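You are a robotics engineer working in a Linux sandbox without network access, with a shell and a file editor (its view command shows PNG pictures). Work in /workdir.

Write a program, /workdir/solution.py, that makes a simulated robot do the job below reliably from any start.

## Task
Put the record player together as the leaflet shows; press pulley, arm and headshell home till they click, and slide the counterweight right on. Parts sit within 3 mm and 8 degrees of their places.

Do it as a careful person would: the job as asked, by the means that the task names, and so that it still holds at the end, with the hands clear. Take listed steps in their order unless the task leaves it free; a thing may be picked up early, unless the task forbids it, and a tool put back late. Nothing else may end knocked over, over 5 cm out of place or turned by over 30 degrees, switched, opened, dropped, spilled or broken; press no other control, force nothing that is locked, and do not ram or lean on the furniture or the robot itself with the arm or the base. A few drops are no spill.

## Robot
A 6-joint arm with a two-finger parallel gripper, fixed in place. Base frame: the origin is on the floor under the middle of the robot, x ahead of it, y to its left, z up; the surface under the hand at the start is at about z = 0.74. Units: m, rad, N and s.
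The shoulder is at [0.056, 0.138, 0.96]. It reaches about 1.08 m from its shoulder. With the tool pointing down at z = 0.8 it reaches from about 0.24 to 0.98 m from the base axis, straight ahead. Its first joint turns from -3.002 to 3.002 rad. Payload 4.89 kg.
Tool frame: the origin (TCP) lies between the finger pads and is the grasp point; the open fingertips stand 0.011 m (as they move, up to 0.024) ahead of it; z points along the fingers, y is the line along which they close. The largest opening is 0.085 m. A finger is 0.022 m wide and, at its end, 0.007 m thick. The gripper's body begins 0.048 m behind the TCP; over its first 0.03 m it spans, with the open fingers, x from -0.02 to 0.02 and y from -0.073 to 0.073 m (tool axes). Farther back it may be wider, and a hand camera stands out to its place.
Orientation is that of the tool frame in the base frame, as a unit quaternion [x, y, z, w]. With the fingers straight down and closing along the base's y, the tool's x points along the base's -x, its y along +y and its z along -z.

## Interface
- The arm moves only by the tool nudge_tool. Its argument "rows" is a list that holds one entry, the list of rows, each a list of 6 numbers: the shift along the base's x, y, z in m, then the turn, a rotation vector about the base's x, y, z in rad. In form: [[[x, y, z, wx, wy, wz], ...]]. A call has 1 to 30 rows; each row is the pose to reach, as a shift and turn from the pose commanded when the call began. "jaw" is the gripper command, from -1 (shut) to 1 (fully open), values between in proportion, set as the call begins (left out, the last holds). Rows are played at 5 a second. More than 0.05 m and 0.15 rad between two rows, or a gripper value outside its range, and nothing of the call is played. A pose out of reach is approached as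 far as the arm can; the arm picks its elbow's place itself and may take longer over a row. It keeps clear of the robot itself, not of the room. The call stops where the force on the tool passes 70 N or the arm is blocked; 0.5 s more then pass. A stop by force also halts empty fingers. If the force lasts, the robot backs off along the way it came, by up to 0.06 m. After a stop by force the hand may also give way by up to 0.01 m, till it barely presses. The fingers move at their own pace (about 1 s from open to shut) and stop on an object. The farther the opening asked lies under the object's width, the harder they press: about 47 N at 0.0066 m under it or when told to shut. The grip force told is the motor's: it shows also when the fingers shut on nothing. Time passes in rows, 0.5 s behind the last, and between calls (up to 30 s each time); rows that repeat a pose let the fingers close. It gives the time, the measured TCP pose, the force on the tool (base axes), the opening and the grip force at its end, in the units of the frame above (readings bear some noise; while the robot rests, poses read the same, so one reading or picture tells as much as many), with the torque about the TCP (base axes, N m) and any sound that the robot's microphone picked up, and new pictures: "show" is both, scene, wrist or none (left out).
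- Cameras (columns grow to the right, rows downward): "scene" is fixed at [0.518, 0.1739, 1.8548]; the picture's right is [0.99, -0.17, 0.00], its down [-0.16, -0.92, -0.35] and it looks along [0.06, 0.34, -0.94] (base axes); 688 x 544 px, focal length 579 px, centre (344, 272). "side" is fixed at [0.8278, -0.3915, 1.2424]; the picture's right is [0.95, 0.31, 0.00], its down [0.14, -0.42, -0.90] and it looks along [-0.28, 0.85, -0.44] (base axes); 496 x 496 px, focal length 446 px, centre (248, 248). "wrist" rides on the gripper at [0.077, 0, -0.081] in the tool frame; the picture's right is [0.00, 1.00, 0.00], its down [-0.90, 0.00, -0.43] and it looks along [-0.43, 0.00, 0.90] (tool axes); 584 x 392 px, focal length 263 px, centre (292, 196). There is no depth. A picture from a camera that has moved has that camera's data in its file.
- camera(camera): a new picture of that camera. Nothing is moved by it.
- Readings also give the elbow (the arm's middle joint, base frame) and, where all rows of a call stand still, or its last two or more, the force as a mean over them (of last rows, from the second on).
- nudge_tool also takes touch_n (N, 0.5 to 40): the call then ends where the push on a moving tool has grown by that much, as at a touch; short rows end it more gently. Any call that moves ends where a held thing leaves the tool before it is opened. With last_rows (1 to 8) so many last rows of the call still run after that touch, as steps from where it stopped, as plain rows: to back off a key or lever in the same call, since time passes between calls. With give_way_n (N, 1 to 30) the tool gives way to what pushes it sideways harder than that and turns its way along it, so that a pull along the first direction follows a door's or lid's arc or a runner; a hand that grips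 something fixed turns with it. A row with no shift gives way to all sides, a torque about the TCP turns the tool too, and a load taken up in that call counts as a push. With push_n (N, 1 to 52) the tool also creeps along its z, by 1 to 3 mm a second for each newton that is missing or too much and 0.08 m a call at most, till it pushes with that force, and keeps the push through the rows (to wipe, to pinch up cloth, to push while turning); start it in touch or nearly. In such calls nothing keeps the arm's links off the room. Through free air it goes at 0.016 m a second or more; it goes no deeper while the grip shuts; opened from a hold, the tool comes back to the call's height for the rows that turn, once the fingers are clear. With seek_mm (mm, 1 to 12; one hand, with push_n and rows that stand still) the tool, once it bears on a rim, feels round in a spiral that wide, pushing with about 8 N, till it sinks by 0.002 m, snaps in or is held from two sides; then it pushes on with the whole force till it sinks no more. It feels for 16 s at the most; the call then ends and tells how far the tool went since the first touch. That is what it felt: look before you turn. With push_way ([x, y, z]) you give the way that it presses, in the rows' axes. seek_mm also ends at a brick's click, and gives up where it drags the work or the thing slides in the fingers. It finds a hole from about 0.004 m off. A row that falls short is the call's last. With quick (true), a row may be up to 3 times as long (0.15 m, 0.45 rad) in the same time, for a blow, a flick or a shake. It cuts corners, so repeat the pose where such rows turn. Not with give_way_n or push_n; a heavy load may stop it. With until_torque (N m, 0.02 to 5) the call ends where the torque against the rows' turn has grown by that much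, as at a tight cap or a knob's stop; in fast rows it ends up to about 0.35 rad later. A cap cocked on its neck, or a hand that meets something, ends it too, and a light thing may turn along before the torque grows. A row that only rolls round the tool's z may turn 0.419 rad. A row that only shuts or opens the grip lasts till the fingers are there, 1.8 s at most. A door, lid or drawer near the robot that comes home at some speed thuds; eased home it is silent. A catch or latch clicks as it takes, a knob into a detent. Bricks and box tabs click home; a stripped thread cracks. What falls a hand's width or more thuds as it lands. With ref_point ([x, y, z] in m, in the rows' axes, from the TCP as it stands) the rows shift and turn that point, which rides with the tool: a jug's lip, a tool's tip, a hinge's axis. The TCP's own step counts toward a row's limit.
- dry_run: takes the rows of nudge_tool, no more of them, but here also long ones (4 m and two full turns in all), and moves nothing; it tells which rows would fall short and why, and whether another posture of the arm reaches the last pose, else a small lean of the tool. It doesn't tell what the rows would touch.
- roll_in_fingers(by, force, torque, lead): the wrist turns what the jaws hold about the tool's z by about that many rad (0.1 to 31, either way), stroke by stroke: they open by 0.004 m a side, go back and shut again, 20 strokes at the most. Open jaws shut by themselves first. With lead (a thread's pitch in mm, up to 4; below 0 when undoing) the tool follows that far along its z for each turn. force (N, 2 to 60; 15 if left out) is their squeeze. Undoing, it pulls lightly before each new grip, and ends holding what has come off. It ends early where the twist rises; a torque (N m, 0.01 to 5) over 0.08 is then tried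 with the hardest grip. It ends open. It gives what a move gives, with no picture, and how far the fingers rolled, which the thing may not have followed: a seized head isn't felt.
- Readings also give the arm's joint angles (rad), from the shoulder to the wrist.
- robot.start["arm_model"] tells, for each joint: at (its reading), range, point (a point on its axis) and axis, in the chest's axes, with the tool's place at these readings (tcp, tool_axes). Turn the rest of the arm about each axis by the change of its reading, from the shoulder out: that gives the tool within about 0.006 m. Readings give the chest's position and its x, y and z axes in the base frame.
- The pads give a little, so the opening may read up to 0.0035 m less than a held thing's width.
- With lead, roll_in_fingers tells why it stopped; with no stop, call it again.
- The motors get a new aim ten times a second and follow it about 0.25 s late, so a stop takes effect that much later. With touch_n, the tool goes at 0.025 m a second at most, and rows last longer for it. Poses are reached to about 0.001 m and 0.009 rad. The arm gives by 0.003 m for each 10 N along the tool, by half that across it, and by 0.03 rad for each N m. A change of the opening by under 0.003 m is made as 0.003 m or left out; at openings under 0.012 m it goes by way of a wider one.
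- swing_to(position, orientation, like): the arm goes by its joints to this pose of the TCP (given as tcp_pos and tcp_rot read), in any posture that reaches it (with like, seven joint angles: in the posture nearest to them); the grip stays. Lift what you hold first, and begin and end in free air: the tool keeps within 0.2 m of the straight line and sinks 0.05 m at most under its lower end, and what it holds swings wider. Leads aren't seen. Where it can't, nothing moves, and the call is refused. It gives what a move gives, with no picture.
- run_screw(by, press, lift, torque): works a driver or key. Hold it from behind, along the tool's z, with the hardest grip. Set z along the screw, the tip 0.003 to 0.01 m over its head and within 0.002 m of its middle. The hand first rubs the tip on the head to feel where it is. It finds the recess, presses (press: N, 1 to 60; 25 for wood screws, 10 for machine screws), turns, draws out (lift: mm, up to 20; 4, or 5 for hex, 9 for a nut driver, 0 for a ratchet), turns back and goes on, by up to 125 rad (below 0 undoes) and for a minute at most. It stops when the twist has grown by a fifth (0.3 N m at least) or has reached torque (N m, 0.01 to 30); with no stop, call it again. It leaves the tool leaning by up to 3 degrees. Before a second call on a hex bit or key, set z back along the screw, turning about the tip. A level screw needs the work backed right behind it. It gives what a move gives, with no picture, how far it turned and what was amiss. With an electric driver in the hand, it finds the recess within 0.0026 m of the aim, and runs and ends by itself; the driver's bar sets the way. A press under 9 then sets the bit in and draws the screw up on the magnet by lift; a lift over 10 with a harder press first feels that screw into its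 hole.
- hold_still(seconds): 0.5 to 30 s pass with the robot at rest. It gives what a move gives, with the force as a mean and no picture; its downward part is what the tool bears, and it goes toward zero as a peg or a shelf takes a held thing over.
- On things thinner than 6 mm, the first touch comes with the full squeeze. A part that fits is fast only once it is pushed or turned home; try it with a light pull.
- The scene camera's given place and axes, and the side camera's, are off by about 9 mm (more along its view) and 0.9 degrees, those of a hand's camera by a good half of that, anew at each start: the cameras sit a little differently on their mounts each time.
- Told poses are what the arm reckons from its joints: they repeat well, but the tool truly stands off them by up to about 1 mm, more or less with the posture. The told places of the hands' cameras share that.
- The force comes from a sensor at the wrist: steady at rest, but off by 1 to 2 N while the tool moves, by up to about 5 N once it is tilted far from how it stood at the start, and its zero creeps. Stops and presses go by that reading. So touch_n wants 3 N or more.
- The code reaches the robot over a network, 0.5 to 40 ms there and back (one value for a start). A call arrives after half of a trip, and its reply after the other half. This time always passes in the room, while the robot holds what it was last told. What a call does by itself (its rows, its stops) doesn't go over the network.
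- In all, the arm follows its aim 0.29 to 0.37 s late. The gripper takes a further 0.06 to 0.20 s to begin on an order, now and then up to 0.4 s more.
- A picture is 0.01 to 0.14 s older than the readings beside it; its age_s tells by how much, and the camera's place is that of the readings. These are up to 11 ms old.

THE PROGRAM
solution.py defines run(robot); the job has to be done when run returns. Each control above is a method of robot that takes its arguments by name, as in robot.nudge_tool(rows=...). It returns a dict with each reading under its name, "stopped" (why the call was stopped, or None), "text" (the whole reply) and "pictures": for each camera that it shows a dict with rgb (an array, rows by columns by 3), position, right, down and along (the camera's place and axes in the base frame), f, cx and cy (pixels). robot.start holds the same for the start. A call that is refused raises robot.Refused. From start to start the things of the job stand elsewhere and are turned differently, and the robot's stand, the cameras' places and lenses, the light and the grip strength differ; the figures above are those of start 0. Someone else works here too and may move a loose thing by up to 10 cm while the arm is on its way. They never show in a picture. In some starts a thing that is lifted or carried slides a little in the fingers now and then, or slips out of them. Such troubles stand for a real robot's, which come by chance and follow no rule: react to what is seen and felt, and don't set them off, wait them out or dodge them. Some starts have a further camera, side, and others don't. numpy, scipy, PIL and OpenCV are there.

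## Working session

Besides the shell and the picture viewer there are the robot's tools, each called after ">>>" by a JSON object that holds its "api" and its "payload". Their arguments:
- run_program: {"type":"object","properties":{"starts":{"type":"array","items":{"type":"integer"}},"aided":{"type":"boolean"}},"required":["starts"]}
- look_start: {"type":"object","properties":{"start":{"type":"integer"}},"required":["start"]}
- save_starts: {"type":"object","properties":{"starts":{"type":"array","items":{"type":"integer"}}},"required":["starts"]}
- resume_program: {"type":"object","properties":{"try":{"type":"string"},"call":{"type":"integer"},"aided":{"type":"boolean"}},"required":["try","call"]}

Start 0 reads:
time: 0.0
tcp_pos: [0.4969, 0.1465, 1.089]
tcp_rot: [0.0, 1.0, 0.0, 0.0]
force: [0.0, 0.0, 0.0]
moment: [0.0, 0.0, 0.0]
grip_width: 0.0851
finger_force: 0.1
joint angles: [0.028, -0.113, 0.0, 1.815, 1.703, 1.571, 0.028]
elbow: [0.0122, 0.006, 1.3819]
chest position: [0.0, -0.0002, 0.9601]
chest axes: [[1.0, 0.0, 0.0], [0.0, 1.0, 0.0], [0.0, 0.0, 1.0]]
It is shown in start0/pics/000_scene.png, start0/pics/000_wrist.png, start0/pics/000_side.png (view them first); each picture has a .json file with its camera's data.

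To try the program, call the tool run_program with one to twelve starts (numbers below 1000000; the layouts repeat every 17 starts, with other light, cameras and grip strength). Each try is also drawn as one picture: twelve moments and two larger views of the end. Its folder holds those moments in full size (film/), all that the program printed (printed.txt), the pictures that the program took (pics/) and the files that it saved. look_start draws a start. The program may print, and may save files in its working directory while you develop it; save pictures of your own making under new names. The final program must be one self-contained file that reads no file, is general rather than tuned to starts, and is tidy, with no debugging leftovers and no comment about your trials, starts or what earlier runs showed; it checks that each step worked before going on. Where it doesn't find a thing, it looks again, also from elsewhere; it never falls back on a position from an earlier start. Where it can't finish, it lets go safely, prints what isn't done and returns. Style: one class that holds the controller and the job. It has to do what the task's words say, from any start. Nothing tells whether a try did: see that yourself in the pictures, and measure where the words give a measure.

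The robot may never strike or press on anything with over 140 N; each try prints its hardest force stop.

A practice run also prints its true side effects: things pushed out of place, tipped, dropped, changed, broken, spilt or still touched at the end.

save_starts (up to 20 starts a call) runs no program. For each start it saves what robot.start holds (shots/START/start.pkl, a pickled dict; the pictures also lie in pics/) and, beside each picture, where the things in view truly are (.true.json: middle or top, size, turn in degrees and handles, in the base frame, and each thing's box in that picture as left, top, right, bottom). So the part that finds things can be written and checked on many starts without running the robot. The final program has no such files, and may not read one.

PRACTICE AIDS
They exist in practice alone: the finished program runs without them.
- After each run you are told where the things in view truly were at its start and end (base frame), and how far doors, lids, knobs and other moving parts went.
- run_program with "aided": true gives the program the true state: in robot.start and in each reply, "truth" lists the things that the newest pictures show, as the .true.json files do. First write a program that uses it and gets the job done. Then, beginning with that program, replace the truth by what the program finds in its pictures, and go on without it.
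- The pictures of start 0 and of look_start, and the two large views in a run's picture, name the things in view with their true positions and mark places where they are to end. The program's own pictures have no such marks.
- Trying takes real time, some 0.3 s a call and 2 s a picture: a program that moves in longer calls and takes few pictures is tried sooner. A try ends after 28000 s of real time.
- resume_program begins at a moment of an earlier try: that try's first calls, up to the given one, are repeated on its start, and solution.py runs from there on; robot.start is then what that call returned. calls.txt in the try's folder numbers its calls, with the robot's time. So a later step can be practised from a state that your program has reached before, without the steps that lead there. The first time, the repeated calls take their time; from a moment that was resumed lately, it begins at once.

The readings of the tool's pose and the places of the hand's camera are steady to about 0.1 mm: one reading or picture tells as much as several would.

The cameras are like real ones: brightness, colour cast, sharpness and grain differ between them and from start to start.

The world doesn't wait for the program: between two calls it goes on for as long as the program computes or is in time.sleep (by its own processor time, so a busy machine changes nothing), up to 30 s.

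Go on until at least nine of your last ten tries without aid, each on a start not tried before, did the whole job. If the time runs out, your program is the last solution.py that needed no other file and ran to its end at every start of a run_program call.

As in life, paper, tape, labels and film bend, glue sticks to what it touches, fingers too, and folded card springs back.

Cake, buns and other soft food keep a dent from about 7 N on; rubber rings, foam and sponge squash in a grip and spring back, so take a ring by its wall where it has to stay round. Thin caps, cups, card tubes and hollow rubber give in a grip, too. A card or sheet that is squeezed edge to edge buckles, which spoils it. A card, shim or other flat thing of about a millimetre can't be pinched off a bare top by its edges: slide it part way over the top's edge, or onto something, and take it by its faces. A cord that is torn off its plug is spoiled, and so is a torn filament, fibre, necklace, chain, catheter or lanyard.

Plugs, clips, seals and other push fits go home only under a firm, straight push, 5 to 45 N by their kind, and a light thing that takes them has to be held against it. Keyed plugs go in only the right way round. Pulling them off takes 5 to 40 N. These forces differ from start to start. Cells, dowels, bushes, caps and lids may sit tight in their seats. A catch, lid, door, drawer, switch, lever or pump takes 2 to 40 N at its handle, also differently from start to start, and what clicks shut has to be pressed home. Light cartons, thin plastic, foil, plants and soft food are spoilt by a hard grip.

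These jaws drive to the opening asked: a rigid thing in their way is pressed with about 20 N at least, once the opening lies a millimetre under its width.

```bash
cd /workdir; ls -laR . | head -50; nproc; free -g; python3 -c "import numpy, scipy, cv2, PIL; print(numpy.__version__, scipy.__version__, cv2.__version__, PIL.__version__)"; cat start0/pics/*.json
```

```text
.:
total 16
drwxr-xr-x  4 agent agent 4096 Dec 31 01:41 .
drwxr-xr-x 22 root  root  4096 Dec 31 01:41 ..
drwxr-xr-x  2 agent agent 4096 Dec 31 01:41 pics
drwxr-xr-x  3 agent agent 4096 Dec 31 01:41 start0

./pics:
total 8
drwxr-xr-x 2 agent agent 4096 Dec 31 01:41 .
drwxr-xr-x 4 agent agent 4096 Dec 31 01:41 ..

./start0:
total 12
drwxr-xr-x 3 agent agent 4096 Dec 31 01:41 .
drwxr-xr-x 4 agent agent 4096 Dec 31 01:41 ..
drwxr-xr-x 2 agent agent 4096 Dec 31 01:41 pics

./start0/pics:
total 1240
drwxr-xr-x 2 agent agent   4096 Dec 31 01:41 .
drwxr-xr-x 3 agent agent   4096 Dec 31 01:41 ..
-rw-r--r-- 1 agent agent    197 Jan  1  1970 000_scene.json
-rw-r--r-- 1 agent agent 572462 Jan  1  1970 000_scene.png
-rw-r--r-- 1 agent agent    197 Jan  1  1970 000_side.json
-rw-r--r-- 1 agent agent 325509 Jan  1  1970 000_side.png
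-rw-r--r-- 1 agent agent    191 Jan  1  1970 000_wrist.json
-rw-r--r-- 1 agent agent 344308 Jan  1  1970 000_wrist.png
2
               total        used        free      shared  buff/cache   available
Mem:               3           0           3           0           0           3
Swap:              0           0           0
2.3.5 1.16.1 4.12.0 12.3.0
{"position": [0.518, 0.1739, 1.8548], "right": [0.9859, -0.1672, 0.0], "down": [-0.1568, -0.9244, -0.3476], "along": [0.0581, 0.3427, -0.9376], "f": 579.3, "cx": 344.0, "cy": 272.0, "age_s": 0.035}{"position": [0.8278, -0.3915, 1.2424], "right": [0.9496, 0.3136, 0.0], "down": [0.1383, -0.4187, -0.8975], "along": [-0.2815, 0.8522, -0.441], "f": 446.3, "cx": 248.0, "cy": 248.0, "age_s": 0.047}{"position": [0.4195, 0.1467, 1.17], "right": [0.0011, 1.0, -0.0002], "down": [0.9028, -0.0009, 0.43], "along": [0.43, -0.0007, -0.9028], "f": 263.2, "cx": 292.0, "cy": 196.0, "age_s": 0.035}
```

View /workdir/start0/pics/000_scene.png

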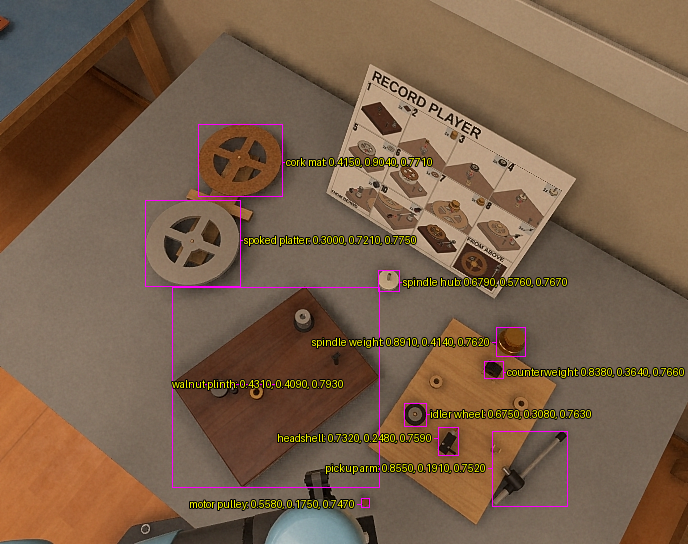

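View /workdir/start0/pics/000_wrist.png

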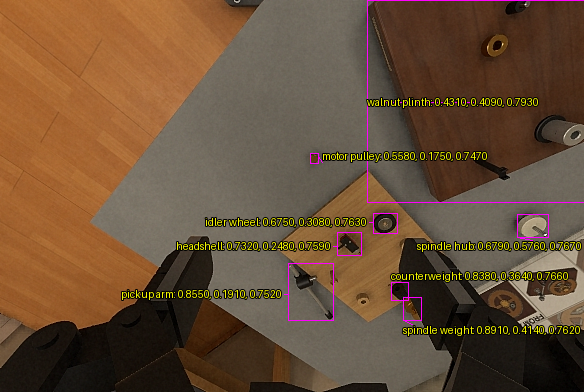

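View /workdir/start0/pics/000_side.png

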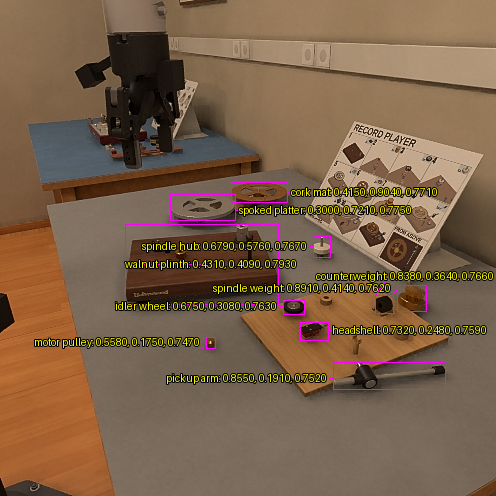

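>>> {"api": "save_starts", "payload": {"starts": [0,1,2,3,4,5,6,7,8,9,10,11,12,13,14,15,16]}}

```text
shots/0: start.pkl, pics/000_scene.true.json, pics/000_wrist.true.json, pics/000_side.true.json
shots/1: start.pkl, pics/000_scene.true.json, pics/000_wrist.true.json, pics/000_side.true.json
shots/2: start.pkl, pics/000_scene.true.json, pics/000_wrist.true.json, pics/000_side.true.json
shots/3: start.pkl, pics/000_scene.true.json, pics/000_wrist.true.json, pics/000_side.true.json
shots/4: start.pkl, pics/000_scene.true.json, pics/000_wrist.true.json, pics/000_side.true.json
shots/5: start.pkl, pics/000_scene.true.json, pics/000_wrist.true.json, pics/000_side.true.json
shots/6: start.pkl, pics/000_scene.true.json, pics/000_wrist.true.json, pics/000_side.true.json
shots/7: start.pkl, pics/000_scene.true.json, pics/000_wrist.true.json, pics/000_side.true.json
shots/8: start.pkl, pics/000_scene.true.json, pics/000_wrist.true.json, pics/000_side.true.json
shots/9: start.pkl, pics/000_scene.true.json, pics/000_wrist.true.json, pics/000_side.true.json
shots/10: start.pkl, pics/000_scene.true.json, pics/000_wrist.true.json, pics/000_side.true.json
shots/11: start.pkl, pics/000_scene.true.json, pics/000_wrist.true.json, pics/000_side.true.json
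shots/12: start.pkl, pics/000_scene.true.json, pics/000_wrist.true.json, pics/000_side.true.json
shots/13: start.pkl, pics/000_scene.true.json, pics/000_wrist.true.json, pics/000_side.true.json
shots/14: start.pkl, pics/000_scene.true.json, pics/000_wrist.true.json, pics/000_side.true.json
shots/15: start.pkl, pics/000_scene.true.json, pics/000_wrist.true.json, pics/000_side.true.json
shots/16: start.pkl, pics/000_scene.true.json, pics/000_wrist.true.json, pics/000_side.true.json
```

```bash
cd /workdir; ls -R shots/0; cat shots/0/pics/000_scene.true.json; echo; python3 -c "
import pickle
d=pickle.load(open('shots/0/start.pkl','rb'))
for k,v in d.items():
    if k=='pictures':
        for c,p in v.items(): print(c,{a:(b if a!='rgb' else b.shape) for a,b in p.items()})
    else: print(k,':',v)
"
```

```text
shots/0:
pics
start.pkl

shots/0/pics:
000_scene.json
000_scene.png
000_scene.true.json
000_side.json
000_side.png
000_side.true.json
000_wrist.json
000_wrist.png
000_wrist.true.json
{"time_s": 0.0, "things": [{"name": "walnut plinth", "centre": [0.431, 0.409, 0.793], "size": [0.31, 0.23, 0.106], "yaw": 29.0, "tilt": 0, "foot_top_z": [0.74, 0.846], "box": [172, 287, 379, 487]}, {"name": "spoked platter", "centre": [0.3, 0.721, 0.775], "size": [0.19, 0.19, 0.01], "yaw": -32.0, "tilt": 0, "foot_top_z": [0.77, 0.78], "box": [145, 200, 240, 286]}, {"name": "cork mat", "centre": [0.415, 0.904, 0.771], "size": [0.182, 0.182, 0.003], "yaw": -32.0, "tilt": 0, "foot_top_z": [0.77, 0.773], "box": [198, 124, 282, 196]}, {"name": "spindle hub", "centre": [0.679, 0.576, 0.767], "size": [0.042, 0.042, 0.054], "yaw": 86.0, "tilt": 0, "foot_top_z": [0.74, 0.794], "box": [378, 270, 399, 291]}, {"name": "idler wheel", "centre": [0.675, 0.308, 0.763], "size": [0.04, 0.04, 0.008], "yaw":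 -45.0, "tilt": 0, "foot_top_z": [0.759, 0.767], "box": [404, 403, 426, 426]}, {"name": "spindle weight", "centre": [0.891, 0.414, 0.762], "size": [0.052, 0.052, 0.034], "yaw": 151.0, "tilt": 13, "foot_top_z": [0.739, 0.786], "box": [496, 327, 525, 356]}, {"name": "counterweight", "centre": [0.838, 0.364, 0.766], "size": [0.03, 0.03, 0.018], "yaw": -45.0, "tilt": 90, "foot_top_z": [0.751, 0.781], "box": [484, 361, 503, 378]}, {"name": "motor pulley", "centre": [0.558, 0.175, 0.747], "size": [0.014, 0.014, 0.014], "yaw": 70.0, "tilt": 0, "foot_top_z": [0.74, 0.755], "box": [361, 498, 369, 507]}, {"name": "pickup arm", "centre": [0.855, 0.191, 0.752], "size": [0.026, 0.186, 0.043], "yaw": -22.0, "tilt": 94, "foot_top_z": [0.733, 0.772], "box": [492, 431, 567, 506]}, {"name": "headshell", "centre": [0.732, 0.248, 0.759], "size": [0.031, 0.018, 0.054], "yaw": -45.0, "tilt": 90, "foot_top_z": [0.75, 0.768], "box": [438, 427, 458, 455]}]}
stopped : None
text : time: 0.0
tcp_pos: [0.4969, 0.1465, 1.089]
tcp_rot: [0.0, 1.0, 0.0, 0.0]
force: [0.0, 0.0, 0.0]
moment: [0.0, 0.0, 0.0]
grip_width: 0.0851
finger_force: 0.1
joint angles: [0.028, -0.113, 0.0, 1.815, 1.703, 1.571, 0.028]
elbow: [0.0122, 0.006, 1.3819]
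chest position: [0.0, -0.0002, 0.9601]
chest axes: [[1.0, 0.0, 0.0], [0.0, 1.0, 0.0], [0.0, 0.0, 1.0]]
time : 0.0
tcp_pos : [0.4969, 0.1465, 1.089]
tcp_rot : [0.0, 1.0, 0.0, 0.0]
force : [0.0, 0.0, 0.0]
moment : [0.0, 0.0, 0.0]
grip_width : 0.0851
finger_force : 0.1
joint angles : [0.028, -0.113, 0.0, 1.815, 1.703, 1.571, 0.028]
elbow : [0.0122, 0.006, 1.3819]
chest position : [0.0, -0.0002, 0.9601]
chest axes : [[1.0, 0.0, 0.0], [0.0, 1.0, 0.0], [0.0, 0.0, 1.0]]
scene {'position': array([0.518 , 0.1739, 1.8548]), 'right': array([ 0.9859, -0.1672,  0.    ]), 'down': array([-0.1568, -0.9244, -0.3476]), 'along': array([ 0.0581,  0.3427, -0.9376]), 'f': 579.3, 'cx': 344.0, 'cy': 272.0, 'age_s': 0.035, 'rgb': (544, 688, 3)}
wrist {'position': array([0.4195, 0.1467, 1.17  ]), 'right': array([ 1.1e-03,  1.0e+00, -2.0e-04]), 'down': array([ 9.028e-01, -9.000e-04,  4.300e-01]), 'along': array([ 4.300e-01, -7.000e-04, -9.028e-01]), 'f': 263.2, 'cx': 292.0, 'cy': 196.0, 'age_s': 0.035, 'rgb': (392, 584, 3)}
side {'position': array([ 0.8278, -0.3915,  1.2424]), 'right': array([0.9496, 0.3136, 0.    ]), 'down': array([ 0.1383, -0.4187, -0.8975]), 'along': array([-0.2815,  0.8522, -0.441 ]), 'f': 446.3, 'cx': 248.0, 'cy': 248.0, 'age_s': 0.047, 'rgb': (496, 496, 3)}
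arm_model : {'at': [0.02845, -0.1131, 0.0, 1.81514, 1.70274, 1.5708, 0.02827], 'range': [[-2.96706, 2.96706], [-1.65806, 1.95477], [0.0, 0.0], [0.03491, 2.86234], [-1.15192, 4.76475], [-2.96706, 2.96706], [-3.05433, 3.05433]], 'point': [[0.06, 0.0, 0.0], [0.0561, 0.1379, 0.0], [0.0561, 0.1379, 0.0], [0.0119, 0.0056, 0.4223], [0.4003, 0.0167, 0.371], [0.3967, 0.1436, 0.371], [0.4967, 0.1465, 0.271]], 'axis': [[0.0, 0.0, 1.0], [-0.0285, 0.9996, 0.0], [0.0, 0.0, 0.0], [-0.0285, 0.9996, 0.0], [0.0285, -0.9996, 0.0], [-0.9996, -0.0285, -0.0006], [0.0006, 0.0, -1.0]], 'slides': [False, False, False, False, False, False, False], 'tcp': [0.4968, 0.1465, 0.129], 'tool_axes': [[-1.0, -0.0002, -0.0006], [-0.0002, 1.0, 0.0], [0.0006, 0.0, -1.0]]}
```

```bash
cd /workdir; mkdir -p dev; cat > dev/mont.py <<'E'
import sys,cv2,numpy as np
def mont(files,out,cols,scale=1.0,labels=None):
    ims=[cv2.imread(f) if isinstance(f,str) else f for f in files]
    ims=[cv2.resize(i,None,fx=scale,fy=scale,interpolation=cv2.INTER_CUBIC if scale>1 else cv2.INTER_AREA) for i in ims]
    h=max(i.shape[0] for i in ims);w=max(i.shape[1] for i in ims)
    rows=(len(ims)+cols-1)//cols
    M=np.zeros((h*rows,w*cols,3),np.uint8)
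    for k,i in enumerate(ims):
        i=i.copy()
        cv2.putText(i,str(labels[k] if labels else k),(5,18),0,0.6,(0,255,255),2)
        M[k//cols*h:k//cols*h+i.shape[0],k%cols*w:k%cols*w+i.shape[1]]=i
    cv2.imwrite(out,M)
if __name__=='__main__':
    mont(sys.argv[4:],sys.argv[1],int(sys.argv[2]),float(sys.argv[3]))
E
python3 - <<'E'
import sys; sys.path.insert(0,'dev')
from mont import *
for a in range(0,18,6):
    r=[i for i in range(a,a+6) if i<17]
    mont([f'shots/{i}/pics/000_scene.png' for i in r],f'dev/m{a}.png',3,1.0,r)
im=cv2.imread('shots/0/pics/000_scene.png')[50:310,310:590]
cv2.imwrite('dev/leaf.png',cv2.resize(im,None,fx=5,fy=5,interpolation=cv2.INTER_CUBIC))
E
```

```text
(no output)
```

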